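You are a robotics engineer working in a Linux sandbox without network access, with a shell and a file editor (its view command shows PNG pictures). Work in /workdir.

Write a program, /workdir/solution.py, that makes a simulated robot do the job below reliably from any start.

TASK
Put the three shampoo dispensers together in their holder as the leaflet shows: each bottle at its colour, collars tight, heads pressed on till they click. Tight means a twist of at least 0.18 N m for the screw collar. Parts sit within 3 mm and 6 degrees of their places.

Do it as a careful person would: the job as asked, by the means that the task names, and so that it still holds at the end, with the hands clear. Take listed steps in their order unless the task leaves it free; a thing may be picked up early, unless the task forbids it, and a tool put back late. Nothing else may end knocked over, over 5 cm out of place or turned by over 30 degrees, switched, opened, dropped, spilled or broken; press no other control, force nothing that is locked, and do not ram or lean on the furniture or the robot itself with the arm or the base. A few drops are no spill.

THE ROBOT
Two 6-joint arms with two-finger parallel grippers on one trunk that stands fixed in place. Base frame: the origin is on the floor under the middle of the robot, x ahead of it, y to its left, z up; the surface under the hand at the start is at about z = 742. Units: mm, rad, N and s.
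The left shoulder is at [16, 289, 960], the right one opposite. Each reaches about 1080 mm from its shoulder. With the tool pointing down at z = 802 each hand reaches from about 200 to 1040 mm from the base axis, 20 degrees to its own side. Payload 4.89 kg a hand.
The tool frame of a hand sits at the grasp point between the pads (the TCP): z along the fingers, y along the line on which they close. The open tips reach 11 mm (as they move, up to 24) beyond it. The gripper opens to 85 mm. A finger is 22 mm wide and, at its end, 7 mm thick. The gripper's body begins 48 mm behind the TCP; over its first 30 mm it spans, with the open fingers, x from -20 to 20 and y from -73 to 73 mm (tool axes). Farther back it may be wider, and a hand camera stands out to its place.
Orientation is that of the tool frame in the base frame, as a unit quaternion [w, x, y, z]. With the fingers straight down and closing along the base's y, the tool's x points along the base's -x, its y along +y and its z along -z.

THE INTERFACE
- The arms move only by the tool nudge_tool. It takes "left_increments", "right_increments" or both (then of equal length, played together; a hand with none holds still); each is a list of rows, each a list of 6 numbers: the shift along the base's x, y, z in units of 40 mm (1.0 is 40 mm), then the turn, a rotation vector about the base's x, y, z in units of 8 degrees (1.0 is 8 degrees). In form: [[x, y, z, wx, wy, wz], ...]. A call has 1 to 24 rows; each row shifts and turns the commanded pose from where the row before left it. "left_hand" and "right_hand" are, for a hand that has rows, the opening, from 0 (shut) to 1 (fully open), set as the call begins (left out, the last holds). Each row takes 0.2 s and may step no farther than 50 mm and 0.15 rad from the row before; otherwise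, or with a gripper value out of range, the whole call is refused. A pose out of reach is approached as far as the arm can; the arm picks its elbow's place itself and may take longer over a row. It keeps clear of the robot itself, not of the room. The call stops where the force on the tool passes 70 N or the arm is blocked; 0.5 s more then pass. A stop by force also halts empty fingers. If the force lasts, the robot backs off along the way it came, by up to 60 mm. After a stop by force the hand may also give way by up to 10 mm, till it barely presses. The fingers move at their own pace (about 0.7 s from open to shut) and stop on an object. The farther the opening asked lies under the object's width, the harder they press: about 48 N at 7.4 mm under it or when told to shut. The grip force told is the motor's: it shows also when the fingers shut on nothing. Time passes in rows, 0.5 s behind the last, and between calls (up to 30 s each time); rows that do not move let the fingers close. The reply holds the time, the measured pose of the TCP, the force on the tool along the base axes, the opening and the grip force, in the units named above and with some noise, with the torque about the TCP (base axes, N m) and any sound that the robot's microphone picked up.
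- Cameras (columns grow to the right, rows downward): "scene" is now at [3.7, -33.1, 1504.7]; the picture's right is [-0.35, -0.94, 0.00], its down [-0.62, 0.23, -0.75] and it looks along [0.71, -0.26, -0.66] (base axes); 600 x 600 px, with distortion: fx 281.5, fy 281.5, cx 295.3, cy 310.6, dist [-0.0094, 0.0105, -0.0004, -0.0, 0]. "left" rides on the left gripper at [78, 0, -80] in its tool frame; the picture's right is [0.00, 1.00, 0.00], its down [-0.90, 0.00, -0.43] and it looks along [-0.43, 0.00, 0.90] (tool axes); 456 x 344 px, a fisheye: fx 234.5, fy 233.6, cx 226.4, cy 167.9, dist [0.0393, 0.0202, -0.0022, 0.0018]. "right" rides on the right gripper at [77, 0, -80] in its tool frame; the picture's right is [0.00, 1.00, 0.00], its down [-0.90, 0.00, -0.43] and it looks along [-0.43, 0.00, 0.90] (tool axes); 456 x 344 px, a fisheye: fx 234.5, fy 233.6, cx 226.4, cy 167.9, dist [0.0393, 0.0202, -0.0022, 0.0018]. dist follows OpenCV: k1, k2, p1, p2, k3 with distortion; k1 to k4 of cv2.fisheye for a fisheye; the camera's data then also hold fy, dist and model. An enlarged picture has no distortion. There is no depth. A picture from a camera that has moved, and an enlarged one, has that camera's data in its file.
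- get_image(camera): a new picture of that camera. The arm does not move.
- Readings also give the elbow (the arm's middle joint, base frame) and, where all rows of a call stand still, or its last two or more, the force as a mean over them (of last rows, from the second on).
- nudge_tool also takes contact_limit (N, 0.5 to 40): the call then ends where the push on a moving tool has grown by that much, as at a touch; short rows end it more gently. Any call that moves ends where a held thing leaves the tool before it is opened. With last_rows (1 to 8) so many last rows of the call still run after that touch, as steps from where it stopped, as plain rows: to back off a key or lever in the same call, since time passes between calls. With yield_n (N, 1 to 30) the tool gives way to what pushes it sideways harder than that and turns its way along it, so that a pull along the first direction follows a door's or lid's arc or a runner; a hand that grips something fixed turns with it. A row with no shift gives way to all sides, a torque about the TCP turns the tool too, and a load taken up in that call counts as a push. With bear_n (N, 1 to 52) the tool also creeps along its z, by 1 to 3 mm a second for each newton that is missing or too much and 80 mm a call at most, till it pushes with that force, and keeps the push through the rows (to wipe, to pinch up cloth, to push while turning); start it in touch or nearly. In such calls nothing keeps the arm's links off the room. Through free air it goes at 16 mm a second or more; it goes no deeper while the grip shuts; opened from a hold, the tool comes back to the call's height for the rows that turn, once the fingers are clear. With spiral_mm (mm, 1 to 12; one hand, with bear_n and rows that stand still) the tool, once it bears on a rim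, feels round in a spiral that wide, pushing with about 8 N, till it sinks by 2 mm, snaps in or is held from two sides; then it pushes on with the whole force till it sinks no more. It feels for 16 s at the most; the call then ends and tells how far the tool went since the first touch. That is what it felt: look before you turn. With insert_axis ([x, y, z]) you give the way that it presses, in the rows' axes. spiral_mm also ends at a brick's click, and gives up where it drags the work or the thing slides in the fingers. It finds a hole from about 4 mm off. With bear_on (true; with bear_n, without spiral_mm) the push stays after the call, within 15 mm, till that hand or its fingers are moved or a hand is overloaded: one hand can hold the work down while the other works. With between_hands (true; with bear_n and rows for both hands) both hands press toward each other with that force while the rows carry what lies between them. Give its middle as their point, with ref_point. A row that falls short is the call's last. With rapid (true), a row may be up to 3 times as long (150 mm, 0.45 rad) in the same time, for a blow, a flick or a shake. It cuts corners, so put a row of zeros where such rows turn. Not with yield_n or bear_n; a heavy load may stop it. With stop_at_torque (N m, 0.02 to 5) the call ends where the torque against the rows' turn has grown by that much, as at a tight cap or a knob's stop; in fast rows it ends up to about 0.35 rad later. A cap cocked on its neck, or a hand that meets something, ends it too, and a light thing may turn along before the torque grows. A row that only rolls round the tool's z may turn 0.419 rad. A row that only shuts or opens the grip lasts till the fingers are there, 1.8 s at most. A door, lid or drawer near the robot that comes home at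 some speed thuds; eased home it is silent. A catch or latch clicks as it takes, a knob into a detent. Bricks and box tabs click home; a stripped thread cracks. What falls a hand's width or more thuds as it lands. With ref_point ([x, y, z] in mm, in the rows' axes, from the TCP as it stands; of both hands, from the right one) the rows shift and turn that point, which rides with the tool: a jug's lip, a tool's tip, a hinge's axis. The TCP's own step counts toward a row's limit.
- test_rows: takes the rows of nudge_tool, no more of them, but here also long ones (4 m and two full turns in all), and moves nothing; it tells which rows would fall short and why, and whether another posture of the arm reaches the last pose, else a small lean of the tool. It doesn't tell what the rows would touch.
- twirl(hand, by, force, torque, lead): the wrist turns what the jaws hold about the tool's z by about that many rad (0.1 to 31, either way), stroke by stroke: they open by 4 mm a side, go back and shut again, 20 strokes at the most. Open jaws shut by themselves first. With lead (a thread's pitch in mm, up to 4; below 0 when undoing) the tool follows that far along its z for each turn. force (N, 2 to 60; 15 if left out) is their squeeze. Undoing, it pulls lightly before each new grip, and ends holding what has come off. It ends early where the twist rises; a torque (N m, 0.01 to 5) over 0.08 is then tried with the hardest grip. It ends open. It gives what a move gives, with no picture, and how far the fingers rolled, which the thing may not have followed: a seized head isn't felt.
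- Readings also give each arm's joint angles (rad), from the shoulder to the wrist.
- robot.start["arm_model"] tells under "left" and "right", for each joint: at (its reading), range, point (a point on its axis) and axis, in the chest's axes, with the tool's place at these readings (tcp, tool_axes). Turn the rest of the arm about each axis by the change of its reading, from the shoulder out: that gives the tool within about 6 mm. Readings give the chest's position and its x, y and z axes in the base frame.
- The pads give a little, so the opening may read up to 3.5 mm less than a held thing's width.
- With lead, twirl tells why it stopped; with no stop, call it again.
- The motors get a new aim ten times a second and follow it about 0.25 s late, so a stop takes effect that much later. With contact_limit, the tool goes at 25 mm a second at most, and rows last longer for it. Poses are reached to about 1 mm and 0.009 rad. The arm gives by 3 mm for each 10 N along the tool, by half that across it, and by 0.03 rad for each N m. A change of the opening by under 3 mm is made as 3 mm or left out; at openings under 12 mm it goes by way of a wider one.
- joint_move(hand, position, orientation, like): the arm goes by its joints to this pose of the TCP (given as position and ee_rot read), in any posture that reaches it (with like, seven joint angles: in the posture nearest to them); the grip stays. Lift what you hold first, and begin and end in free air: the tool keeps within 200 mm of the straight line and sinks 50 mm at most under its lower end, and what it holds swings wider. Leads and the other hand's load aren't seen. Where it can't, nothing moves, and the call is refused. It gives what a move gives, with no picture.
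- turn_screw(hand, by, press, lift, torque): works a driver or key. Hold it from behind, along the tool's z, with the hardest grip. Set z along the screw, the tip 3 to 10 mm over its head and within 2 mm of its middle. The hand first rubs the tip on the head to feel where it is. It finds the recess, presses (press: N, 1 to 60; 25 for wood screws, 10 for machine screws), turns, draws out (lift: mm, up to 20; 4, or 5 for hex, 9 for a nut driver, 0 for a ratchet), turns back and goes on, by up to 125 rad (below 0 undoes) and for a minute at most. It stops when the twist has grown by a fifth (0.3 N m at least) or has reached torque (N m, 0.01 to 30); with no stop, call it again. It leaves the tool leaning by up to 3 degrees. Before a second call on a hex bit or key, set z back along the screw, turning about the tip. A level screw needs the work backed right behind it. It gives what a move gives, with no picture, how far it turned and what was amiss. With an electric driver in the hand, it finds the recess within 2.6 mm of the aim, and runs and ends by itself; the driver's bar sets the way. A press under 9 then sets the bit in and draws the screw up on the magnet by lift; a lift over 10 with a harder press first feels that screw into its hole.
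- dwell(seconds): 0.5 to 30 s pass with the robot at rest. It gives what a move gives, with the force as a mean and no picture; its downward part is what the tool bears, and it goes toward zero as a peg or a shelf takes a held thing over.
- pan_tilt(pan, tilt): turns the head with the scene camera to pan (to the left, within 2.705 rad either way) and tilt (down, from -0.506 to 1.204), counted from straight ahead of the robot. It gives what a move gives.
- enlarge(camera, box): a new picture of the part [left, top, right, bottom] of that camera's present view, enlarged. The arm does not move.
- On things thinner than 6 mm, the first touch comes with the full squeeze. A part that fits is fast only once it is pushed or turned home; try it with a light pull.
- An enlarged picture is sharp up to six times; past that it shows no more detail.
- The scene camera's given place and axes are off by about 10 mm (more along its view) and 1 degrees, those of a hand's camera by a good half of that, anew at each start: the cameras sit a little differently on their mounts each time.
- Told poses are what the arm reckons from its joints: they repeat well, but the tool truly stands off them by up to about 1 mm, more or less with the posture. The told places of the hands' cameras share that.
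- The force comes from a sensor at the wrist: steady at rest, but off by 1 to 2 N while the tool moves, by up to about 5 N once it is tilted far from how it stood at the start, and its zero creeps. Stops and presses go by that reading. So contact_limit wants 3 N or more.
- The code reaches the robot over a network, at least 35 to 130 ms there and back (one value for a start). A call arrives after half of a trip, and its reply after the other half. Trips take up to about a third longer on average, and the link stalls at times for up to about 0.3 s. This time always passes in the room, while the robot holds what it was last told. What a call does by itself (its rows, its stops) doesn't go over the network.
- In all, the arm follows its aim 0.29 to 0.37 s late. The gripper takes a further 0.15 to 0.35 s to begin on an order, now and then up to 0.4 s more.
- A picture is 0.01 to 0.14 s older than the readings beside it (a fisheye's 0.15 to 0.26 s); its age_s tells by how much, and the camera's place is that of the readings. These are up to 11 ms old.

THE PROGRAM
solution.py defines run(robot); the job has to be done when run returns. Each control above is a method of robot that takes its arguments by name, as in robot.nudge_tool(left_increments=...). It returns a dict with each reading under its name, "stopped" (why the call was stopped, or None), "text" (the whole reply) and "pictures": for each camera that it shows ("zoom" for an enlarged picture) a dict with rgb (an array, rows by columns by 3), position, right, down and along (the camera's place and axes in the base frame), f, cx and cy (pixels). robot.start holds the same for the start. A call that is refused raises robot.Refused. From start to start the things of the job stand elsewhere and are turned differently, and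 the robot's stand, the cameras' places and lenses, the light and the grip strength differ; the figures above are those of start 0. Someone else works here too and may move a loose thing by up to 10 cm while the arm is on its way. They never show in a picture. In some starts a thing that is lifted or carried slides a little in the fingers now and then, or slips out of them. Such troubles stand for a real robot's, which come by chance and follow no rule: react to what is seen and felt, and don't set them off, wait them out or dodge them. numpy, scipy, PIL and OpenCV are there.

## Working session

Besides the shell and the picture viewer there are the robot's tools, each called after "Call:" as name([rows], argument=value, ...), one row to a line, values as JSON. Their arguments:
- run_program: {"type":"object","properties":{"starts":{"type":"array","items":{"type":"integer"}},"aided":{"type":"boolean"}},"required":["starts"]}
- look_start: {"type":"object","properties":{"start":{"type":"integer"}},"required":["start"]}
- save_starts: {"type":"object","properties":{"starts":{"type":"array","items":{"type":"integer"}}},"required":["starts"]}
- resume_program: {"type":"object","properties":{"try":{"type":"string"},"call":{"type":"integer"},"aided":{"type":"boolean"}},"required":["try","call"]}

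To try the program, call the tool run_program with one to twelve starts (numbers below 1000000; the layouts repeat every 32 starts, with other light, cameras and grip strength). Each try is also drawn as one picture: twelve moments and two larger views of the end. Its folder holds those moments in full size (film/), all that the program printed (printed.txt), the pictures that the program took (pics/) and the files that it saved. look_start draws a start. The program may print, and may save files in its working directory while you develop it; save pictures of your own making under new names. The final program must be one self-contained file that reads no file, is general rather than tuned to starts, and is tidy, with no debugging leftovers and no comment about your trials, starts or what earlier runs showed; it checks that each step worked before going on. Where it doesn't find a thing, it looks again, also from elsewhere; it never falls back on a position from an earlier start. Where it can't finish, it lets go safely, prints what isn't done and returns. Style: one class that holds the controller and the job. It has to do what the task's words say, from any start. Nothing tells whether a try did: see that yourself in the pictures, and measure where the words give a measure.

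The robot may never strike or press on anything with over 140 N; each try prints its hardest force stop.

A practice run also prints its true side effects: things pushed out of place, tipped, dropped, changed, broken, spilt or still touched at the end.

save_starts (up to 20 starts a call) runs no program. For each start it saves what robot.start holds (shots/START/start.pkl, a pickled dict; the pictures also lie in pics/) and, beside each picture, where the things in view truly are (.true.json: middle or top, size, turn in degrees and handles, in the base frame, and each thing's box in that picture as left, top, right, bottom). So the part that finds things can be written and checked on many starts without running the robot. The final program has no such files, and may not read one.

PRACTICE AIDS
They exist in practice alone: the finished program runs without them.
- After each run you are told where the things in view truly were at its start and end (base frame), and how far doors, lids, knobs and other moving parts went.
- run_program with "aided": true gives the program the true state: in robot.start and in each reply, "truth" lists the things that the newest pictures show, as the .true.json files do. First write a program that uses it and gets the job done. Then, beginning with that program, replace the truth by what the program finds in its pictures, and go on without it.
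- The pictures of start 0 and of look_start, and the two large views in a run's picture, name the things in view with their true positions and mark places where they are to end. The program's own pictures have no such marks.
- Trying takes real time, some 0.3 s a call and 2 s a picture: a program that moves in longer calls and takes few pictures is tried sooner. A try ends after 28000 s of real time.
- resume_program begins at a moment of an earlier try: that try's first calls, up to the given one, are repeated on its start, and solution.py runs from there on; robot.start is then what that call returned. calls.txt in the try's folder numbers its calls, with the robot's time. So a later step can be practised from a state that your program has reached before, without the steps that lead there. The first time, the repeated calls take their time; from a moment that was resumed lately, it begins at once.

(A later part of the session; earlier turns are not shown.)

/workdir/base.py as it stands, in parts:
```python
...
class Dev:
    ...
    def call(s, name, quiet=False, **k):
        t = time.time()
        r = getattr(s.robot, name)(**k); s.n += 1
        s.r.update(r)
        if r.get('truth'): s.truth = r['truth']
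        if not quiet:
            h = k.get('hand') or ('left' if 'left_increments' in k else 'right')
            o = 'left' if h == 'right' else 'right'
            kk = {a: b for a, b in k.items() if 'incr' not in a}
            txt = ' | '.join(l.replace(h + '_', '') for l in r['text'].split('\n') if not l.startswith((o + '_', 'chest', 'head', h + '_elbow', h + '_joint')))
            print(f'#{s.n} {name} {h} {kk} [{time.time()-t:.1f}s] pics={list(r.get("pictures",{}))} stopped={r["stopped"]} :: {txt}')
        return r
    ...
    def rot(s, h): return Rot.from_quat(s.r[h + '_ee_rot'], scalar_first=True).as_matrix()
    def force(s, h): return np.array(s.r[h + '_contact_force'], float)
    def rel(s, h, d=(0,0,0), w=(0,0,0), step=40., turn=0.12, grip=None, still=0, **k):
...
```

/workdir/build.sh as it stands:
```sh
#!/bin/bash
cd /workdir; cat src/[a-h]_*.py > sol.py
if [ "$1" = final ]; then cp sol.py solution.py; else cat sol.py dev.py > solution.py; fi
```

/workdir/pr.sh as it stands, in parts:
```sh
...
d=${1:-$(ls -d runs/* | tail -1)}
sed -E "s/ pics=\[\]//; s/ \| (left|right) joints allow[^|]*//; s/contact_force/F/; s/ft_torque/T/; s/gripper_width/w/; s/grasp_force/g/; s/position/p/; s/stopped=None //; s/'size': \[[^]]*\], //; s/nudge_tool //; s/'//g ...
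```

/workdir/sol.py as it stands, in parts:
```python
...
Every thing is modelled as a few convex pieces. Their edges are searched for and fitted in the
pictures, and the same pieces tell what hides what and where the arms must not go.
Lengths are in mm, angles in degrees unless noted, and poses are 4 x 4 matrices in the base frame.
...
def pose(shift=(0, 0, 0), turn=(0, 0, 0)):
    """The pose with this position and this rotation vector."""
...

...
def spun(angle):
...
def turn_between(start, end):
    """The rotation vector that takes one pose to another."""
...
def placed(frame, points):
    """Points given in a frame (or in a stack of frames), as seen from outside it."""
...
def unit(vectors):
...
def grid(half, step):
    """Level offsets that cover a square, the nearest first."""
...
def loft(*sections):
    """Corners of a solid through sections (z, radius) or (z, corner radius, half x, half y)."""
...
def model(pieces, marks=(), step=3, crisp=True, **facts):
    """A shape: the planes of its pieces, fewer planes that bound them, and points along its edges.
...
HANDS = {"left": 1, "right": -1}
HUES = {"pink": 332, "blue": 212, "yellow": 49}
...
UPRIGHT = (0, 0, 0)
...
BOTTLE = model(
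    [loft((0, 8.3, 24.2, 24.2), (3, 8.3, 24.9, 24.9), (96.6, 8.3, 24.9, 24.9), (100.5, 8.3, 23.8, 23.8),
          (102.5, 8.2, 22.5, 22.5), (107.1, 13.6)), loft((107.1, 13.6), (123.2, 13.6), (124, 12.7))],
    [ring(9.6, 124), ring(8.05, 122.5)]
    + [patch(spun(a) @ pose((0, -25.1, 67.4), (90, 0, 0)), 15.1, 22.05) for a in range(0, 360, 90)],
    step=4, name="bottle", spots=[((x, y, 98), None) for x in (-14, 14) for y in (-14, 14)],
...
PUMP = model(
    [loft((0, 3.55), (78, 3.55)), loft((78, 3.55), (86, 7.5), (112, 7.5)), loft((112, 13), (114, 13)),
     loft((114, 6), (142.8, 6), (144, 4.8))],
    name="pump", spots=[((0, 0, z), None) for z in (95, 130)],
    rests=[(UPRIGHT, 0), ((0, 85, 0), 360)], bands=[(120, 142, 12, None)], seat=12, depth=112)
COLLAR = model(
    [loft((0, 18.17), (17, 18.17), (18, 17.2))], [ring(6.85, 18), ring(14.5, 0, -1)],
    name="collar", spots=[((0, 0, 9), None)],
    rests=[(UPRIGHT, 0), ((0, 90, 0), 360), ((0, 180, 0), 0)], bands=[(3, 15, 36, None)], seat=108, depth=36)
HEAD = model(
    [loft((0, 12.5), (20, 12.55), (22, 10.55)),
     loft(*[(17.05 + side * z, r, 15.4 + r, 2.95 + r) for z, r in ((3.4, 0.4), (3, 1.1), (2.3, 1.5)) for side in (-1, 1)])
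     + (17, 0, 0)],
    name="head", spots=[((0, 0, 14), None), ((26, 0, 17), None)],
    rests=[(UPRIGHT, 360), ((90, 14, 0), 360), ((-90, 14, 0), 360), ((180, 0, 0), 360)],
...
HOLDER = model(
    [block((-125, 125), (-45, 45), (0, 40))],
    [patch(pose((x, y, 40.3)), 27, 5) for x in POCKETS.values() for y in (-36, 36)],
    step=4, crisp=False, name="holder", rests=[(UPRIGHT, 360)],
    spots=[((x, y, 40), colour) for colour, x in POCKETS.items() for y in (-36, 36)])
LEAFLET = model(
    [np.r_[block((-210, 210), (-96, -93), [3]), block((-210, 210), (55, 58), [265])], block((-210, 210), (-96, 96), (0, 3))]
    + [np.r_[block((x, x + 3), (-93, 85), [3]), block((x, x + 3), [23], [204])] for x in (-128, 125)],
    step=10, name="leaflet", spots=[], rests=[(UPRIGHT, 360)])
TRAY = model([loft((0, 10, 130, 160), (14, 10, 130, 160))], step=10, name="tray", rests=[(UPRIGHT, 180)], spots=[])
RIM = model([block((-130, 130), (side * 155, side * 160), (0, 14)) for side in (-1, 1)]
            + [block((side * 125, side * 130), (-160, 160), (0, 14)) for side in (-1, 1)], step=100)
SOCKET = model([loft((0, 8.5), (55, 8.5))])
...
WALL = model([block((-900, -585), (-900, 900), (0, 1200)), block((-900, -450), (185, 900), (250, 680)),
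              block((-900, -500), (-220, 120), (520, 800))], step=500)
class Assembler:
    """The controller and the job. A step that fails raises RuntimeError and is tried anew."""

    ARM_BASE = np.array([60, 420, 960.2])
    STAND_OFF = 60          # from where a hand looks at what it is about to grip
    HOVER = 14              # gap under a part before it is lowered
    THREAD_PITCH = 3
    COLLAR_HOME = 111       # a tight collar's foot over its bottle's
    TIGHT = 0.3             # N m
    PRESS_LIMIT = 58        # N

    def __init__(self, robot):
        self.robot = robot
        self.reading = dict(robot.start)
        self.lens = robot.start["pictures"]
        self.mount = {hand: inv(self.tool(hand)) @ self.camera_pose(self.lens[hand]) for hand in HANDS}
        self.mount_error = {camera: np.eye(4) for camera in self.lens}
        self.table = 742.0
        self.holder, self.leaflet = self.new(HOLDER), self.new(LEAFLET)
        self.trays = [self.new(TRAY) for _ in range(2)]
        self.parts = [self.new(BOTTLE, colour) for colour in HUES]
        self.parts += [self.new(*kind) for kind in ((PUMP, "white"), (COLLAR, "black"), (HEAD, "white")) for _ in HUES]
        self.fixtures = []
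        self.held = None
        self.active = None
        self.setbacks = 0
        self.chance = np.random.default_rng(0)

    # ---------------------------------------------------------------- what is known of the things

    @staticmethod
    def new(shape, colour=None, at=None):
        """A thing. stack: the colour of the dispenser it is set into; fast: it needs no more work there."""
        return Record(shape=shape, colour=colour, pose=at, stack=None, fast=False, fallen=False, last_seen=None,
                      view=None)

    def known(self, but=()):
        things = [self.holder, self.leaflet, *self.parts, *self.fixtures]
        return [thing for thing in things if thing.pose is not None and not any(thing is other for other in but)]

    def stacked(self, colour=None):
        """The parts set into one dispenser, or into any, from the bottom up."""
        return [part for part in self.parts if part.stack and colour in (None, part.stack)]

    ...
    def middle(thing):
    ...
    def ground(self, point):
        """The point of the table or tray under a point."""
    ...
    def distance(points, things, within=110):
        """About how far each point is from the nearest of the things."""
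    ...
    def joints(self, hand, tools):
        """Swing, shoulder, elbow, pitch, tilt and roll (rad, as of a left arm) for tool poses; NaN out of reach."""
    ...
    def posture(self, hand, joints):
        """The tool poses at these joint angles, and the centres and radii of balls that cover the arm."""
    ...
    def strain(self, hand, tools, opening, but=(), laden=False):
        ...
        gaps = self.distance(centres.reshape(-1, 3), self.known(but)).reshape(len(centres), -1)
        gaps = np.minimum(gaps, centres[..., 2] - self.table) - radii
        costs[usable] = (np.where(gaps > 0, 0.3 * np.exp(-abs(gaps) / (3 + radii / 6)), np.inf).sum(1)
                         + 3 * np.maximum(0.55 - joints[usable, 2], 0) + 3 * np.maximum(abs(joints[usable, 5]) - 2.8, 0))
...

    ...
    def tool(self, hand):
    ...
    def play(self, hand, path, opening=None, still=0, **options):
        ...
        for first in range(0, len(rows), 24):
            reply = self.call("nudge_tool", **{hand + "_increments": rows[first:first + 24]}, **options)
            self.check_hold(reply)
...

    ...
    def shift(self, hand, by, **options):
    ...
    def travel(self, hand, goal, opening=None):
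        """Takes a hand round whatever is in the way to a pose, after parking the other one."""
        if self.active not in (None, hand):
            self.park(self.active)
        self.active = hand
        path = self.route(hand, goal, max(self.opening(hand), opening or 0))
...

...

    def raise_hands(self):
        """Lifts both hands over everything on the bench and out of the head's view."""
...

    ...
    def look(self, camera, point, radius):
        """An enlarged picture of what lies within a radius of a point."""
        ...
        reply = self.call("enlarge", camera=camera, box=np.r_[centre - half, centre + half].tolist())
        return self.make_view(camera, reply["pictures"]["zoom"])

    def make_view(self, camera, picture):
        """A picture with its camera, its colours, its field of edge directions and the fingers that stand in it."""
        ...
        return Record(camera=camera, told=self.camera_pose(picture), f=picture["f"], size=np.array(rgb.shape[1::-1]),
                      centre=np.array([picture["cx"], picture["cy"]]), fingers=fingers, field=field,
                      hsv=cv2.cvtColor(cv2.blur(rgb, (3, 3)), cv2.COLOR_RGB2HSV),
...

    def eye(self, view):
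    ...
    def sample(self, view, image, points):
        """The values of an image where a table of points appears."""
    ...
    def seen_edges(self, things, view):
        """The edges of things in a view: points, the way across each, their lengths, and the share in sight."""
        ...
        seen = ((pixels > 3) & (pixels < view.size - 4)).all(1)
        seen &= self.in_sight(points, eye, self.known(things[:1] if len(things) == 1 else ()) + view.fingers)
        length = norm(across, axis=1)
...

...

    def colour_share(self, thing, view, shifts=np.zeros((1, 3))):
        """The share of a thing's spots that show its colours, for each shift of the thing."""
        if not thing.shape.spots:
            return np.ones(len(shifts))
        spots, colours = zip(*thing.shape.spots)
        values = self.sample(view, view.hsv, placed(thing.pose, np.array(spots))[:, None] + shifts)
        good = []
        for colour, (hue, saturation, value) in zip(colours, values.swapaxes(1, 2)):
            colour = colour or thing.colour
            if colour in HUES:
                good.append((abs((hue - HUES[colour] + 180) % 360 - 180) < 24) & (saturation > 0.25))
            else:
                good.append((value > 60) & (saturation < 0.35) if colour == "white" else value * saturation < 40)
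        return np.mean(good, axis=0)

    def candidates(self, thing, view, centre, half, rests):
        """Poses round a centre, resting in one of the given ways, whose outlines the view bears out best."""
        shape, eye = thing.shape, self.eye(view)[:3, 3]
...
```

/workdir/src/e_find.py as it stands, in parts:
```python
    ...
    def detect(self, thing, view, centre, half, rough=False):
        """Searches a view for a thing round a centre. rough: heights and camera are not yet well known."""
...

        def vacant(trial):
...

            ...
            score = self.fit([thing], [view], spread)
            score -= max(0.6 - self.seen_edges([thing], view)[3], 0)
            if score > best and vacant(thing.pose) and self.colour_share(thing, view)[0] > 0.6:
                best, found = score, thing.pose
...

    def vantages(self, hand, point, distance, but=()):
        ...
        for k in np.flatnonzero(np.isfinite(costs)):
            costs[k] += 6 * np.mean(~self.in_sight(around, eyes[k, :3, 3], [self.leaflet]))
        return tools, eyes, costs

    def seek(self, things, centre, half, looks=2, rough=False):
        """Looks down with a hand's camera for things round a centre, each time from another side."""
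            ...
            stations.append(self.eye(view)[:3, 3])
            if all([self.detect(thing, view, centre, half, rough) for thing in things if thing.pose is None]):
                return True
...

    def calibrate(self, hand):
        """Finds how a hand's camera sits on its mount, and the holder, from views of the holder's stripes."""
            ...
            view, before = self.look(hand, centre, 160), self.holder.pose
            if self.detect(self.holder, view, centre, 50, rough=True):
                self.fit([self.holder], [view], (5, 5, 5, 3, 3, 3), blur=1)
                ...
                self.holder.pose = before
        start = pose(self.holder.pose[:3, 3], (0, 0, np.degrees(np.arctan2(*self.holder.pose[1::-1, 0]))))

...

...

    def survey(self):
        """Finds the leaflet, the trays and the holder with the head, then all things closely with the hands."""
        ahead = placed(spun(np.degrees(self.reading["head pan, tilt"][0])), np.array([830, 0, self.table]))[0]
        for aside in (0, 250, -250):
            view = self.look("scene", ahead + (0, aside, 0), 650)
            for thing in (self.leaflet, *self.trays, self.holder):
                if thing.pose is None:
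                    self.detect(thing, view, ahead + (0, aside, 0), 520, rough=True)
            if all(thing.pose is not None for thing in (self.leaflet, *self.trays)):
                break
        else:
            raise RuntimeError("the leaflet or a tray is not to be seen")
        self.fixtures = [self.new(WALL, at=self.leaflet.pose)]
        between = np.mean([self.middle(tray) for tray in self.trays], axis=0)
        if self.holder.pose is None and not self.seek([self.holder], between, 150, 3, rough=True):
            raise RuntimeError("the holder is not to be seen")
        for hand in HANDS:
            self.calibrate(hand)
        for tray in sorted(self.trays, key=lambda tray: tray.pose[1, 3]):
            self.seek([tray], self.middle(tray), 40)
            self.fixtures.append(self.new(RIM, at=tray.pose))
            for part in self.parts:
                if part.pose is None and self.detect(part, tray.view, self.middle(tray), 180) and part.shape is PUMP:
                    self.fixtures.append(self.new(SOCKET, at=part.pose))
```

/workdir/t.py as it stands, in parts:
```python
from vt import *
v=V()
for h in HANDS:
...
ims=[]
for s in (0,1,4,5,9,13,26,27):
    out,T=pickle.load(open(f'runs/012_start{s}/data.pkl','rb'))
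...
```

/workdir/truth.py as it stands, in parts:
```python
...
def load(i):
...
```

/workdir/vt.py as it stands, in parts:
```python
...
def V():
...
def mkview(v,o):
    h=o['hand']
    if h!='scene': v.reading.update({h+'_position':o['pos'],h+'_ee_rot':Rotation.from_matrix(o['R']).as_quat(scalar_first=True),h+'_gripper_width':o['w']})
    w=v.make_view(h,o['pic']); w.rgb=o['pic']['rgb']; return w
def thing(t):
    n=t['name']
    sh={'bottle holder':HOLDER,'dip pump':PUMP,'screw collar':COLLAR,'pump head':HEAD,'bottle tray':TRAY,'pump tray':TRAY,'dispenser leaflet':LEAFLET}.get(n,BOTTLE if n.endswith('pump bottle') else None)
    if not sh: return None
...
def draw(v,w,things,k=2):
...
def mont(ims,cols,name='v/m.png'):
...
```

View /workdir/v/m.png

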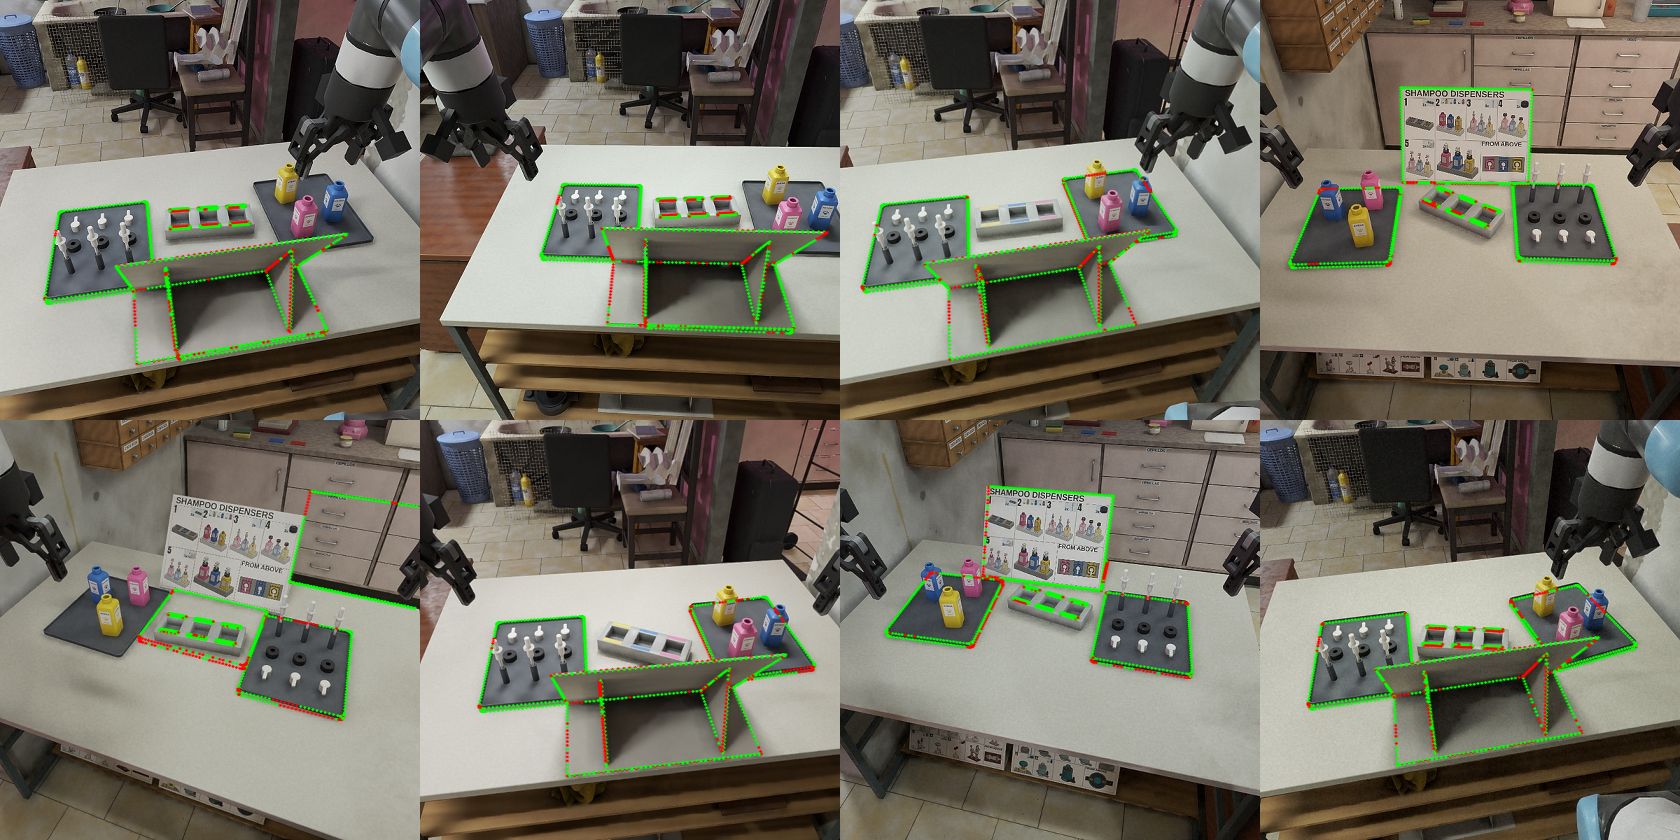

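```bash
cd /workdir && cat > ed.py <<'E'
import glob
def sub(a,b,count=1):
    hits=[f for f in sorted(glob.glob('/workdir/src/*.py')) if a in open(f).read()]
    n=sum(open(f).read().count(a) for f in hits)
    assert n>=1 and (count==0 or n==count),(n,a)
    for f in hits:
        s=open(f).read(); open(f,'w').write(s.replace(a,b))
def redef(name,text):
    import re
    for f in sorted(glob.glob('/workdir/src/*.py')):
        s=open(f).read(); m=re.search(r'(    @staticmethod\n)?    def '+name+r'\(.*?\n\n(?=    def |    @|    # --|\n|\Z)',s,re.S)
        if m: open(f,'w').write(s[:m.start()]+(text.strip('\n')+'\n\n' if text else '')+s[m.end():]); return
    raise KeyError(name)
E
python - <<'E'
from ed import *
sub('''TRAY = model([loft((0, 10, 130, 160), (14, 10, 130, 160))], step=10, name="tray", rests=[(UPRIGHT, 180)], spots=[])''',
'''TRAY = model(
    [loft((0, 10, 130, 160), (14, 10, 130, 160))], step=10, name="tray", rests=[(UPRIGHT, 180)],
    spots=[(way * (130 + out, 160 + out, 0), shade) for way in grid(1, 1)[1:] for out, shade in ((-22, "dark"), (22, "light"))])''')
redef('colour_share','''
    def colour_share(self, thing, view, shifts=np.zeros((1, 3))):
        """The share of a thing's spots that show its colours, for each shift of the thing."""
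        if not thing.shape.spots:
            return np.ones(len(shifts))
        spots, colours = zip(*thing.shape.spots)
        values = self.sample(view, view.hsv, placed(thing.pose, np.array(spots))[:, None] + shifts)
        level, good = values[..., 2].mean(0), []
        for colour, (hue, saturation, value) in zip(colours, values.swapaxes(1, 2)):
            colour = colour or thing.colour
            if colour in HUES:
                good.append((abs((hue - HUES[colour] + 180) % 360 - 180) < 24) & (saturation > 0.2))
            else:
                good.append({"white": (value > 60) & (saturation < 0.35), "black": value * saturation < 40,
                             "dark": value < 0.87 * level, "light": value > 1.05 * level}[colour])
        return np.mean(good, axis=0)
''')
sub('''            score -= max(0.6 - self.seen_edges([thing], view)[3], 0)
            if score > best and vacant(thing.pose) and self.colour_share(thing, view)[0] > 0.6:''','''            score -= max(0.6 - self.seen_edges([thing], view)[3], 0) + max(0.7 - self.colour_share(thing, view)[0], 0)
            if score > best and vacant(thing.pose):''')
sub('''        gaps = np.minimum(gaps, centres[..., 2] - self.table) - radii
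''','''        other = next(name for name in HANDS if name != hand)
        resting = placed(self.tool(other), np.array([(0, 0, -40), (0, 0, -140), (0, 0, -240), (90, 0, -100), (100, 0, -240)]))
        floor = self.table + (280 if self.leaflet.pose is None else 0)
        gaps = np.min([gaps, centres[..., 2] - floor, norm(centres[:, :, None] - resting, axis=3).min(2) - 85], 0) - radii
''')
redef('folded','');redef('park','')
redef('raise_hands','''
    def park(self):
        if self.active:
            self.travel(self.active, self.home[self.active])
        self.active = None

    def raise_hands(self):
        """Lifts both hands over everything on the bench and folds them back, out of the head's view."""
        for hand in HANDS:
            swing = np.clip(self.joints(hand, self.tool(hand))[0, 0], -0.3, 0.1)
            self.home[hand] = self.posture(hand, np.array([(swing, -0.2, 1.6, 0, 0, 0)]))[0][0]
            self.shift(hand, (0, 0, max(self.table + 360 - self.tool(hand)[2, 3], 0)), step=40)
            self.active = hand
            self.park()
''')
sub('''        if self.active not in (None, hand):
            self.park(self.active)
''','''        if self.active != hand:
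            self.park()
''')
sub("        self.active = None\n        self.setbacks","        self.active, self.home = None, {}\n        self.setbacks")
sub("[self.leaflet]))","[thing for thing in self.known() if thing is self.leaflet]))")
redef('survey','''
    def survey(self):
        """Finds the trays, the holder and the leaflet, calibrates the hands' cameras, and finds the parts."""
        ahead = placed(spun(np.degrees(self.reading["head pan, tilt"][0])), np.array([830, 0, self.table]))[0]
        self.spot(self.trays, ahead, 520)
        between = np.mean([self.middle(tray) for tray in self.trays], axis=0)
        if not self.seek([self.holder], between, 170, 4, rough=True):
            raise RuntimeError("the holder is not to be seen")
        back = unit(np.cross((0, 0, 1), self.middle(self.trays[0]) - between))
        self.spot([self.leaflet], between + 260 * back * np.sign(back @ self.holder.pose[:3, 1]), 110)
        self.fixtures = [self.new(WALL, at=self.leaflet.pose)]
        for hand in sorted(HANDS, key=lambda hand: hand != self.active):
            self.calibrate(hand)
        for tray in self.trays:
            if not self.seek([tray], self.middle(tray), 60, 3):
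                raise RuntimeError("a tray is not to be seen")
            self.fixtures.append(self.new(RIM, at=tray.pose))
            for part in self.parts:
                if part.pose is None and self.detect(part, tray.view, self.middle(tray), 180) and part.shape is PUMP:
                    self.fixtures.append(self.new(SOCKET, at=part.pose))
        error = np.mean([self.middle(tray) for tray in self.trays], axis=0) - between
        self.leaflet.pose = self.fixtures[0].pose = self.level(self.leaflet.pose, self.ground(self.leaflet.pose[:3, 3] + error))

    def spot(self, things, centre, half):
        """Looks with the head for large things round a centre."""
        for aside in (0, 0.5, -0.5):
            point = centre + (0, aside * half, 0)
            view = self.look("scene", point + things[0].shape.middle, half + 0.9 * things[0].shape.radius)
            if all([self.detect(thing, view, point, half, rough=True) for thing in things if thing.pose is None]):
                return
        raise RuntimeError(f"the {things[0].shape.name} is not to be seen")
''')
sub('''        start = pose(self.holder.pose[:3, 3], (0, 0, np.degrees(np.arctan2(*self.holder.pose[1::-1, 0]))))''','''        start = self.level(self.holder.pose)''')
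sub('''    @staticmethod
    def rests(''','''    @staticmethod
    def level(frame, position=None):
        """A pose stood exactly upright, where it is or at another position."""
        return pose(frame[:3, 3] if position is None else position, (0, 0, np.degrees(np.arctan2(frame[1, 0], frame[0, 0]))))

    @staticmethod
    def rests(''')
E
./build.sh; python - <<'E'
s=open('t.py').read()
s=s[s.index('fit0='):s.index('for s in (0')]
open('t.py','w').write('from vt import *\n'+s+'''
def det(v,t,w,c,half,rough):
    t0=time.time(); log.clear(); ok=v.detect(t,w,c,half,rough)
    M=[norm(v.middle(a)-v.middle(t)) for a in A if a.shape is t.shape] if ok else []
    return f'| {t.shape.name} {time.time()-t0:.1f}s e{min(M or [-1]):.0f} '+' '.join(f'{x[0]:.2f}'[1:]+('*' if ok and norm(x[1]-v.middle(t))<8 else '') for x in log[:5])
for s in (0,1,4,5,9,13,26,27):
    out,T=pickle.load(open(f'runs/012_start{s}/data.pkl','rb'))
    A=[x for x in map(thing,T) if x]
    v=V(); w=mkview(v,out[0]); d=unit(v.eye(w)[:2,2])*830; line=f'{s}: '
    for t in v.trays: line+=det(v,t,w,np.r_[d,742],520,True)
    b=np.mean([v.middle(t) for t in v.trays],0); back=unit(np.cross((0,0,1),v.middle(v.trays[0])-b)); H=[a for a in A if a.shape is HOLDER][0]
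    line+=det(v,v.leaflet,w,b+260*back*np.sign(back@H.pose[:3,1]),110,True)
    print(line, placed(inv(v.leaflet.pose),b))
    if s in(26,27):
        v.table=H.pose[2,3]
        for o in out[3:]:
            w=mkview(v,o); tr=min(v.trays,key=lambda t:norm(v.middle(t)-o['pos'])); c=v.middle(tr)
            print('   ',det(v,tr,w,c,60,True))
            for k in range(0,12,3): print('   ',*[det(v,p,w,c,180,True) for p in v.parts[k:k+3] if p.pose is None])
            ims.append(draw(v,w,v.parts,1))
mont(ims,4)
''')
E
python t.py
```

```text
0: | tray 0.5s e35 .79* .57 .57 .51 .49| tray 0.5s e51 .57* .57 .51 .49 .55| leaflet 0.3s e32 .72* .62 .59 .58 .45 [[ -11.91 -269.51    6.87]]
1: | tray 0.5s e36 .76* .44 .56 .39 .52| tray 0.4s e473 .56* .39 .52 .44 .43| leaflet 0.3s e242 .40 .26 .51* .43 .44 [[ 93.73 202.    17.88]]
4: | tray 0.5s e7 .74* .54 .41 .47 .45| tray 0.5s e10 .54* .41 .47 .45 .49| leaflet 0.3s e7 .71* .51 .28 .48 .43 [[ -10.15 -298.87    6.41]]
5: | tray 0.4s e20 .87* .73 .63 .41 .35| tray 0.5s e20 .73* .63 .41 .35 .37| leaflet 0.3s e-1 .77* .50 .56 .45 .47 [[ -31.23 -288.44    6.84]]
9: | tray 0.5s e31 .73* .62 .43 .39 .40| tray 0.5s e45 .62* .43 .41 .45 .37| leaflet 0.3s e-1 .78* .59 .51 .31 .53 [[   0.62 -279.04   -1.87]]
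13: | tray 0.5s e28 .80* .48 .43 .42 .45| tray 0.4s e29 .48* .43 .42 .45 .42| leaflet 0.3s e26 .69* .54 .67 .25 .52 [[ -17.36 -278.69   -3.19]]
26: | tray 0.5s e17 .77* .64 .47 .75 .36| tray 0.5s e30 .64* .47 .47 .62 .44| leaflet 0.3s e-1 .76* .65 .65 .65 .48 [[  56.3  -287.55   12.16]]
    | tray 0.1s e15 .72* .31 .29 .41 .32
    | bottle 0.3s e15 .88* .88* .62 .53 .62 | bottle 0.3s e14 .88* .62* .52 .33 .43 | bottle 0.3s e11 .85* .85* .46* .37 .29
    | pump 0.3s e-1 .29 .42 .47 .25 .25 | pump 0.3s e-1 .29 .42 .47 .25 .25 | pump 0.3s e-1 .29 .42 .47 .25 .25
    | collar 0.2s e-1 .00 .00 .00 .00 .50 | collar 0.2s e-1 .00 .00 .00 .00 .50 | collar 0.2s e-1 .00 .00 .00 .00 .50
    | head 1.0s e508 .64* .00 .41 .00 .70* | head 1.0s e-1 .00 .41 .00 .38 .52 | head 1.0s e-1 .00 .41 .00 .38 .52
    | tray 0.2s e12 .85* .40 .45 .48 .40
   
    | pump 0.3s e10 .68* .63 .63 .26 .26 | pump 0.3s e8 .63* .63 .26 .26 .24 | pump 0.3s e7 .63* .26 .26 .24 .20
    | collar 0.2s e7 .84* .83 .81 .33 .46 | collar 0.2s e8 .83* .81 .33 .45 .34 | collar 0.2s e9 .81* .34 .48 .44 .38
    | head 1.4s e8 .76 .77* .77 .50 .54 | head 1.5s e10 .76 .77* .50 .54* .45
27: | tray 0.5s e33 .76 .68 .76* .34 .39| tray 0.5s e36 .68 .32 .41 .44 .26| leaflet 0.3s e25 .70* .39 .55 .42 .33 [[ -19.94 -279.53    0.16]]
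    | tray 0.1s e-1 .60 .46 .16 .21 .21
    | bottle 0.0s e-1  | bottle 0.0s e-1  | bottle 0.0s e-1 
    | pump 0.3s e4 .74* .72 .71 .37 .43 | pump 0.3s e5 .72* .71 .37 .43 .26 | pump 0.3s e5 .71* .37 .43 .26 .28
    | collar 0.2s e13 .82 .78 .82* .97 .96 | collar 0.2s e5 .82* .78 .97 .96 .47 | collar 0.2s e12 .78* .97 .96 .47 .46
    | head 1.5s e5 .75 .76* .73 .56 .52* | head 1.5s e3 .75* .73 .56* .54 .37 | head 1.5s e4 .73* .54* .37 .38 .46Traceback (most recent call last):
  File "/workdir/t.py", line 23, in <module>
    w=mkview(v,o); tr=min(v.trays,key=lambda t:norm(v.middle(t)-o['pos'])); c=v.middle(tr)
                      ~~~^^^^^^^^^^^^^^^^^^^^^^^^^^^^^^^^^^^^^^^^^^^^^^^^^
  File "/workdir/t.py", line 23, in <lambda>
    w=mkview(v,o); tr=min(v.trays,key=lambda t:norm(v.middle(t)-o['pos'])); c=v.middle(tr)
                                                    ~~~~~~~~^^^
  File "/workdir/sol.py", line 216, in middle
    return placed(thing.pose, thing.shape.middle)[0]
           ~~~~~~^^^^^^^^^^^^^^^^^^^^^^^^^^^^^^^^
  File "/workdir/sol.py", line 46, in placed
    return points @ frame[..., :3, :3].swapaxes(-1, -2) + frame[..., None, :3, 3]
                    ~~~~~^^^^^^^^^^^^^
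TypeError: 'NoneType' object is not subscriptable
```

```bash
cd /workdir && python - <<'E'
from ed import *
redef('detect','''
    def detect(self, thing, views, half, rough=False):
        """Searches views for a thing, round the points they aim at. rough: heights and camera aren't well known."""
        shape, thing.pose = thing.shape, None
        tilt = 8 if thing.fallen else 1 if rough else 0.3
        spread = (20, 20, 20 if rough else 6 if thing.fallen else 1, tilt, tilt, 10)
        rests = self.rests(shape)[:None if thing.fallen else 1]
        others = [tray for tray in self.trays if tray.pose is not None] if shape is TRAY else self.known(self.fixtures)

        def vacant(trial):
            return self.distance(placed(trial, shape.middle), others)[0] > 3

        best, found = self.MATCH, (None, None)
        for view in views:
            centre, eye = self.ground(view.aim), self.eye(view)[:3, 3]
            for trial in islice(filter(vacant, self.candidates(thing, view, centre, half, rests)), 8):
                spot = np.r_[placed(trial, shape.middle)[0, :2], centre[2]]
                thing.pose = pose((spot - eye) * (self.ground(spot) - spot)[2] / (spot - eye)[2]) @ trial
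                score = self.fit([thing], [view], spread)
                score -= max(0.6 - self.seen_edges([thing], view)[3], 0) + max(0.7 - self.colour_share(thing, view)[0], 0)
                if score > best and vacant(thing.pose):
                    best, found = score, (thing.pose, view)
        thing.pose, thing.view = found
        return thing.pose is not None
''')
sub("self.detect(thing, view, centre, half, rough) for","self.detect(thing, [view], half, rough) for")
sub("self.detect(self.holder, view, centre, 50, rough=True)","self.detect(self.holder, [view], 70, rough=True)")
sub('return self.make_view(camera, reply["pictures"]["zoom"])','return self.make_view(camera, reply["pictures"]["zoom"], point)')
sub("def make_view(self, camera, picture):","def make_view(self, camera, picture, aim):")
sub("fingers=fingers, field=field,","aim=aim, fingers=fingers, field=field,")
sub("    STAND_OFF = 60 ","    MATCH = 0.52            # share of a model's edges that a picture has to bear out\n    STAND_OFF = 60 ")
redef('spot','''
    def spot(self, thing, centre, half):
        """Looks with the head for a thing round a centre."""
        view = self.look("scene", self.ground(centre) + thing.shape.middle, half + 0.8 * thing.shape.radius)
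        return self.detect(thing, [view], half, rough=True)
''')
redef('survey','''
    def survey(self):
        """Finds the holder and the leaflet, calibrates the hands' cameras, and finds the trays and the parts."""
        ahead = placed(spun(np.degrees(self.reading["head pan, tilt"][0])), np.array([830, 0, self.table]))[0]
        if not any(self.spot(self.holder, centre, 200) or self.seek([self.holder], centre, 200, 1, rough=True)
                   for centre in ahead + grid(220, 220)[[0, 1, 4, 0, 2, 3]]):
            raise RuntimeError("the holder is not to be seen")
        if not any(self.spot(self.leaflet, centre, 160) for centre in placed(self.holder.pose, grid(120, 120) + (0, 260, 0))):
            raise RuntimeError("the leaflet is not to be seen")
        self.fixtures = [self.new(WALL, at=self.leaflet.pose)]
        for hand in sorted(HANDS, key=lambda hand: hand != self.active):
            self.persist(self.calibrate, hand)
        closer = self.new(LEAFLET)
        if self.seek([closer], self.middle(self.leaflet), 60):
            self.leaflet.pose = self.fixtures[0].pose = closer.pose
        for tray, side in zip(self.trays, (-1, 1)):
            if not any(self.seek([tray], centre, 90) for centre in placed(self.leaflet.pose, grid(130, 130) + (300 * side, -280, 0))):
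                raise RuntimeError("a tray is not to be seen")
            self.fixtures.append(self.new(RIM, at=tray.pose))
        for part in self.parts:
            if self.detect(part, [tray.view for tray in self.trays], 200) and part.shape is PUMP:
                self.fixtures.append(self.new(SOCKET, at=part.pose))
''')
sub("self.known(self.fixtures)","self.known([*self.fixtures, self.leaflet])")
sub("self.known(things[:1] if len(things) == 1 else ()) + view.fingers","self.known([self.leaflet] if things[0].shape is LEAFLET else ()) + view.fingers")
E
cat > src/f_job.py <<'E'
    def check_hold(self, reply):
        pass

    def persist(self, step, *arguments):
        return step(*arguments)

    def run(self):
        self.raise_hands()
        self.survey()
        self.park()


def run(robot):
    Assembler(robot).run()
E
cat > dev.py <<'E'


# ======== development hooks (not part of the program) ========
import time, pickle, traceback, builtins
np.set_printoptions(precision=1, suppress=True, linewidth=220)
cv2.setNumThreads(1)
def true_thing(t):
    n = t['name']
    sh = {'bottle holder': HOLDER, 'dip pump': PUMP, 'screw collar': COLLAR, 'pump head': HEAD, 'bottle tray': TRAY, 'pump tray': TRAY, 'dispenser leaflet': LEAFLET}.get(n, BOTTLE if n.endswith('pump bottle') else None)
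    return sh
class Dev(Assembler):
    def __init__(s, robot):
        super().__init__(robot); s.f = open('log.txt', 'w'); s.n = 0; s.depth = 0; s.t0 = time.time(); s.truth = {}; s.pk = open('views.pkl', 'wb'); s.quiet = 0
    def log(s, *a):
        builtins.print(f'{s.n:4d} {s.reading["time_s"]:5.0f} ' + ' ' * s.depth, *a, file=s.f, flush=True)
    def call(s, control, **k):
        s.n += 1
        r = super().call(control, **k)
        if r.get('truth'): s.truth = r['truth']
        if control == 'nudge_tool':
            h = 'left' if 'left_increments' in k else 'right'; rows = np.array(k[h + '_increments'])
            extra = [l for l in r['text'].split('\n') if not l.startswith(('left_', 'right_', 'chest', 'head pan', 'time_s')) and 'joints allow' not in l]
            o = ' '.join(f'{a.replace(h, "")}={b * (85 if "hand" in a else 1):.3g}' for a, b in k.items() if 'incr' not in a)
            s.log('~', h[0], len(rows), rows.sum(0) * np.repeat((40, 8), 3), o, 'p', np.array(r[h + '_position']), 'F', np.array(r.get(h + '_mean force', r[h + '_contact_force'])), 'T', list(map(float, r[h + '_ft_torque'])), 'w', r[h + '_gripper_width'], 'g', r[h + '_grasp_force'], ('!! ' + ' | '.join(extra).split('; the commanded')[0]) if extra else '')
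        return r
    def state(s):
        return dict(things=[(t.shape.name if hasattr(t.shape, 'name') else [k for k in ('RIM', 'SOCKET', 'WALL') if globals()[k] is t.shape][0], t.colour, t.pose, t.stack, t.fallen) for t in [s.holder, s.leaflet, *s.trays, *s.parts, *s.fixtures]], err=dict(s.mount_error), table=s.table, reading={k: v for k, v in s.reading.items() if k not in ('pictures', 'truth', 'text')})
    def make_view(s, camera, picture, aim):
        v = super().make_view(camera, picture, aim); v.n = s.n
        pickle.dump(dict(n=s.n, hand=camera, pic={k: x for k, x in picture.items() if k != 'rgb'}, aim=aim, truth=s.truth, **s.state()), s.pk); s.pk.flush()
        return v
    def err(s, t):
        if t.pose is None: return 'none'
        m = s.middle(t) + (t.pose[:3, 0] * 10.5 if t.shape is HEAD else 0)
        T = [x for x in s.truth if true_thing(x) is t.shape]
        txt = f'{s.middle(t)} yaw {np.degrees(np.arctan2(t.pose[1, 0], t.pose[0, 0])):.1f} tilt {np.degrees(np.arccos(min(1, t.pose[2, 2]))):.1f}'
        if T:
            x = min(T, key=lambda x: norm(m - x['centre'])); txt += f' ERR {m - x["centre"]} true yaw {x["yaw"]} tilt {x["tilt"]}'
        return txt
    def fit(s, things, views, *a, **k):
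        m = s.middle(things[0]); P = things[0].pose; r = super().fit(things, views, *a, **k)
        if s.quiet: s.scores.append(f'{r:.2f}'[1:])
        else: s.log('fit', things[0].shape.name, len(things), [v.n for v in views], f'{r:.2f} share {s.seen_edges(things[:1], views[-1])[3]:.2f} moved', s.middle(things[0]) - m, turn_between(P, things[0].pose), s.err(things[0]))
        return r
    def detect(s, thing, views, *a, **k):
        s.quiet = 1; s.scores = []; r = super().detect(thing, views, *a, **k); s.quiet = 0
        s.log('detect', thing.shape.name, [v.n for v in views], *sorted(s.scores)[::-1][:4], s.err(thing)); return r
def traced(name):
    f = getattr(Assembler, name)
    def g(s, *a, **k):
        s.log('>', name, *[x if isinstance(x, str) else x.shape.name for x in a if isinstance(x, str) or hasattr(getattr(x, 'shape', 0), 'name')], f'[{time.time() - s.t0:.0f}s cpu {time.process_time():.0f}]'); s.depth += 1
        try: return f(s, *a, **k)
        except RuntimeError as e:
            if not hasattr(e, 'told'): s.log('!! TROUBLE', e); e.told = 1; pickle.dump(s.state(), open(f'state{s.n}.pkl', 'wb'))
            raise
        finally:
            s.depth -= 1
            if name == 'calibrate': M = s.mount_error[a[0]]; s.log('mount', M[:3, 3], turn_between(np.eye(4), M) * 10, s.err(s.holder))
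    setattr(Dev, name, g)
for _n in 'survey calibrate seek persist install pick put tighten press recover hunt inspect'.split():
    if hasattr(Assembler, _n): traced(_n)
def run(robot):
    d = Dev(robot)
    try: d.run()
    except Exception: d.log('!! CRASH', traceback.format_exc()); raise
    finally: d.log('END', f'[{time.time() - d.t0:.0f}s cpu {time.process_time():.0f}]')
E
./build.sh && python -c "import solution"
```

```text
(no output)
```

Call:
run_program(starts=[1,9,27], aided=true)

```text
start 1: the program crashed; ended at 12 s after 10 calls; force stops 0; side effects: none; picture: runs/013_start1/film.png
truly, at the start (base frame, mm): bottle holder middle [903.0, 106.0, 754.0], turned 109.0 degrees; pink pump bottle middle [889.0, -146.0, 800.0], turned 108.0 degrees; dip pump middle [752.0, 299.0, 810.0], turned 103.0 degrees; blue pump bottle middle [959.0, -242.0, 800.0], turned 97.0 degrees; dip pump middle [734.0, 372.0, 810.0], turned 103.0 degrees; yellow pump bottle middle [1041.0, -114.0, 800.0], turned 113.0 degrees; dip pump middle [717.0, 445.0, 810.0], turned 103.0 degrees; screw collar middle [834.0, 319.0, 747.0], turned -77.0 degrees; pump head middle [918.0, 339.0, 749.0], turned 103.0 degrees; screw collar middle [817.0, 392.0, 747.0], turned -77.0 degrees; pump head middle [901.0, 412.0, 749.0], turned 103.0 degrees; screw collar middle [800.0, 465.0, 747.0], turned -77.0 degrees; pump head middle [883.0, 485.0, 749.0], turned 103.0 degrees; dispenser leaflet middle [623.0, 54.0, 867.0], turned 103.0 degrees; pink ribbon drawer middle [499.0, -523.0, 1032.0], slid to 0.0 (shut 0.0, open 117.0)
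truly, at the end (base frame, mm): bottle holder middle [903.0, 106.0, 754.0], turned 109.0 degrees; pink pump bottle middle [889.0, -146.0, 800.0], turned 108.0 degrees; dip pump middle [752.0, 299.0, 810.0], turned 103.0 degrees; blue pump bottle middle [959.0, -242.0, 800.0], turned 97.0 degrees; dip pump middle [734.0, 372.0, 810.0], turned 103.0 degrees; yellow pump bottle middle [1041.0, -114.0, 800.0], turned 113.0 degrees; dip pump middle [717.0, 445.0, 810.0], turned 103.0 degrees; screw collar middle [834.0, 319.0, 747.0], turned -77.0 degrees; pump head middle [918.0, 339.0, 749.0], turned 103.0 degrees; screw collar middle [817.0, 392.0, 747.0], turned -77.0 degrees; pump head middle [901.0, 412.0, 749.0], turned 103.0 degrees; screw collar middle [800.0, 465.0, 747.0], turned -77.0 degrees; pump head middle [883.0, 485.0, 749.0], turned 103.0 degrees; pink ribbon drawer middle [499.0, -523.0, 1032.0], slid to 0.0 (shut 0.0, open 117.0); red ribbon drawer middle [368.0, -555.0, 1032.0], slid to 0.0 (shut 0.0, open 117.0)
truly, parts that move: pink ribbon drawer slides from 0 (shut) to 117 (open) mm: 0 at the start, 0 to 0 on the way, 0 at the end; red ribbon drawer slides from 0 (shut) to 117 (open) mm: 0 at the start, 0 to 0 on the way, 0 at the end
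Traceback (most recent call last):
  File "solution.py", line 818, in run
    try: d.run()
         ~~~~~^^
  File "solution.py", line 749, in run
    self.survey()
    ~~~~~~~~~~~^^
  File "solution.py", line 806, in g
    try: return f(s, *a, **k)
                ~^^^^^^^^^^^^
  File "solution.py", line 724, in survey
    self.persist(self.calibrate, hand)
    ~~~~~~~~~~~~^^^^^^^^^^^^^^^^^^^^^^
  File "solution.py", line 806, in g
    try: return f(s, *a, **k)
                ~^^^^^^^^^^^^
  File "solution.py", line 745, in persist
    return step(*arguments)
  File "solution.py", line 806, in g
    try: return f(s, *a, **k)
                ~^^^^^^^^^^^^
  File "solution.py", line 688, in calibrate
    raise RuntimeError(f"the {hand} camera cannot be brought to the holder")
RuntimeError: the left camera cannot be brought to the holder

start 9: the program crashed; ended at 42 s after 27 calls; force stops 0; side effects: none; picture: runs/013_start9/film.png
truly, at the start (base frame, mm): bottle holder middle [806.0, 114.0, 753.0], turned -98.0 degrees; pink pump bottle middle [953.0, 328.0, 799.0], turned -101.0 degrees; dip pump middle [848.0, -111.0, 809.0], turned -103.0 degrees; blue pump bottle middle [938.0, 446.0, 799.0], turned -112.0 degrees; dip pump middle [832.0, -184.0, 809.0], turned -103.0 degrees; yellow pump bottle middle [805.0, 373.0, 799.0], turned -96.0 degrees; dip pump middle [815.0, -257.0, 809.0], turned -103.0 degrees; screw collar middle [765.0, -92.0, 746.0], turned 77.0 degrees; pump head middle [681.0, -73.0, 748.0], turned -103.0 degrees; screw collar middle [749.0, -165.0, 746.0], turned 77.0 degrees; pump head middle [665.0, -147.0, 748.0], turned -103.0 degrees; screw collar middle [732.0, -238.0, 746.0], turned 77.0 degrees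; pump head middle [649.0, -220.0, 748.0], turned -103.0 degrees; pump tray middle [754.0, -166.0, 762.0], turned -103.0 degrees
truly, at the end (base frame, mm): bottle holder middle [806.0, 114.0, 753.0], turned -98.0 degrees; pink pump bottle middle [953.0, 328.0, 799.0], turned -101.0 degrees; dip pump middle [848.0, -111.0, 809.0], turned -103.0 degrees; blue pump bottle middle [938.0, 446.0, 799.0], turned -112.0 degrees; dip pump middle [832.0, -184.0, 809.0], turned -103.0 degrees; yellow pump bottle middle [805.0, 373.0, 799.0], turned -96.0 degrees; dip pump middle [815.0, -257.0, 809.0], turned -103.0 degrees; screw collar middle [765.0, -92.0, 746.0], turned 77.0 degrees; pump head middle [681.0, -73.0, 748.0], turned -103.0 degrees; screw collar middle [749.0, -165.0, 746.0], turned 77.0 degrees; pump head middle [665.0, -147.0, 748.0], turned -103.0 degrees; screw collar middle [732.0, -238.0, 746.0], turned 77.0 degrees; pump head middle [649.0, -220.0, 748.0], turned -103.0 degrees; dispenser leaflet middle [1088.0, 59.0, 865.0], turned -103.0 degrees; bottle tray middle [885.0, 403.0, 740.0], turned -105.0 degrees
Traceback (most recent call last):
  File "solution.py", line 818, in run
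    try: d.run()
         ~~~~~^^
  File "solution.py", line 749, in run
    self.survey()
    ~~~~~~~~~~~^^
  File "solution.py", line 806, in g
    try: return f(s, *a, **k)
                ~^^^^^^^^^^^^
  File "solution.py", line 724, in survey
    self.persist(self.calibrate, hand)
    ~~~~~~~~~~~~^^^^^^^^^^^^^^^^^^^^^^
  File "solution.py", line 806, in g
    try: return f(s, *a, **k)
                ~^^^^^^^^^^^^
  File "solution.py", line 745, in persist
    return step(*arguments)
  File "solution.py", line 806, in g
    try: return f(s, *a, **k)
                ~^^^^^^^^^^^^
  File "solution.py", line 711, in calibrate
    raise RuntimeError("the views of the holder do not agree")
RuntimeError: the views of the holder do not agree

start 27: the program crashed; ended at 12 s after 10 calls; force stops 0; side effects: none; picture: runs/013_start27/film.png
truly, at the start (base frame, mm): bottle holder middle [737.0, -273.0, 761.0], turned 65.0 degrees; pink pump bottle middle [643.0, -551.0, 807.0], turned 93.0 degrees; dip pump middle [721.0, -60.0, 817.0], turned 80.0 degrees; blue pump bottle middle [686.0, -662.0, 807.0], turned 82.0 degrees; dip pump middle [735.0, 14.0, 817.0], turned 80.0 degrees; yellow pump bottle middle [798.0, -558.0, 807.0], turned 98.0 degrees; dip pump middle [748.0, 88.0, 817.0], turned 80.0 degrees; screw collar middle [805.0, -75.0, 754.0], turned -100.0 degrees; pump head middle [889.0, -90.0, 756.0], turned 80.0 degrees; screw collar middle [818.0, -1.0, 754.0], turned -100.0 degrees; pump head middle [903.0, -16.0, 756.0], turned 80.0 degrees; screw collar middle [832.0, 73.0, 754.0], turned -100.0 degrees; pump head middle [916.0, 57.0, 756.0], turned 80.0 degrees; dispenser leaflet middle [504.0, -239.0, 874.0], turned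 80.0 degrees; pump tray middle [813.0, 0.0, 770.0], turned 80.0 degrees
truly, at the end (base frame, mm): bottle holder middle [737.0, -273.0, 761.0], turned 65.0 degrees; pink pump bottle middle [643.0, -551.0, 807.0], turned 93.0 degrees; dip pump middle [721.0, -60.0, 817.0], turned 80.0 degrees; blue pump bottle middle [686.0, -662.0, 807.0], turned 82.0 degrees; dip pump middle [735.0, 14.0, 817.0], turned 80.0 degrees; yellow pump bottle middle [798.0, -558.0, 807.0], turned 98.0 degrees; dip pump middle [748.0, 88.0, 817.0], turned 80.0 degrees; screw collar middle [805.0, -75.0, 754.0], turned -100.0 degrees; pump head middle [889.0, -90.0, 756.0], turned 80.0 degrees; screw collar middle [818.0, -1.0, 754.0], turned -100.0 degrees; pump head middle [903.0, -16.0, 756.0], turned 80.0 degrees; screw collar middle [832.0, 73.0, 754.0], turned -100.0 degrees; pump head middle [916.0, 57.0, 756.0], turned 80.0 degrees; dispenser leaflet middle [504.0, -239.0, 874.0], turned 80.0 degrees
Traceback (most recent call last):
  File "solution.py", line 818, in run
    try: d.run()
         ~~~~~^^
  File "solution.py", line 749, in run
    self.survey()
    ~~~~~~~~~~~^^
  File "solution.py", line 806, in g
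    try: return f(s, *a, **k)
                ~^^^^^^^^^^^^
  File "solution.py", line 724, in survey
    self.persist(self.calibrate, hand)
    ~~~~~~~~~~~~^^^^^^^^^^^^^^^^^^^^^^
  File "solution.py", line 806, in g
    try: return f(s, *a, **k)
                ~^^^^^^^^^^^^
  File "solution.py", line 745, in persist
    return step(*arguments)
  File "solution.py", line 806, in g
    try: return f(s, *a, **k)
                ~^^^^^^^^^^^^
  File "solution.py", line 688, in calibrate
    raise RuntimeError(f"the {hand} camera cannot be brought to the holder")
RuntimeError: the left camera cannot be brought to the holder
```

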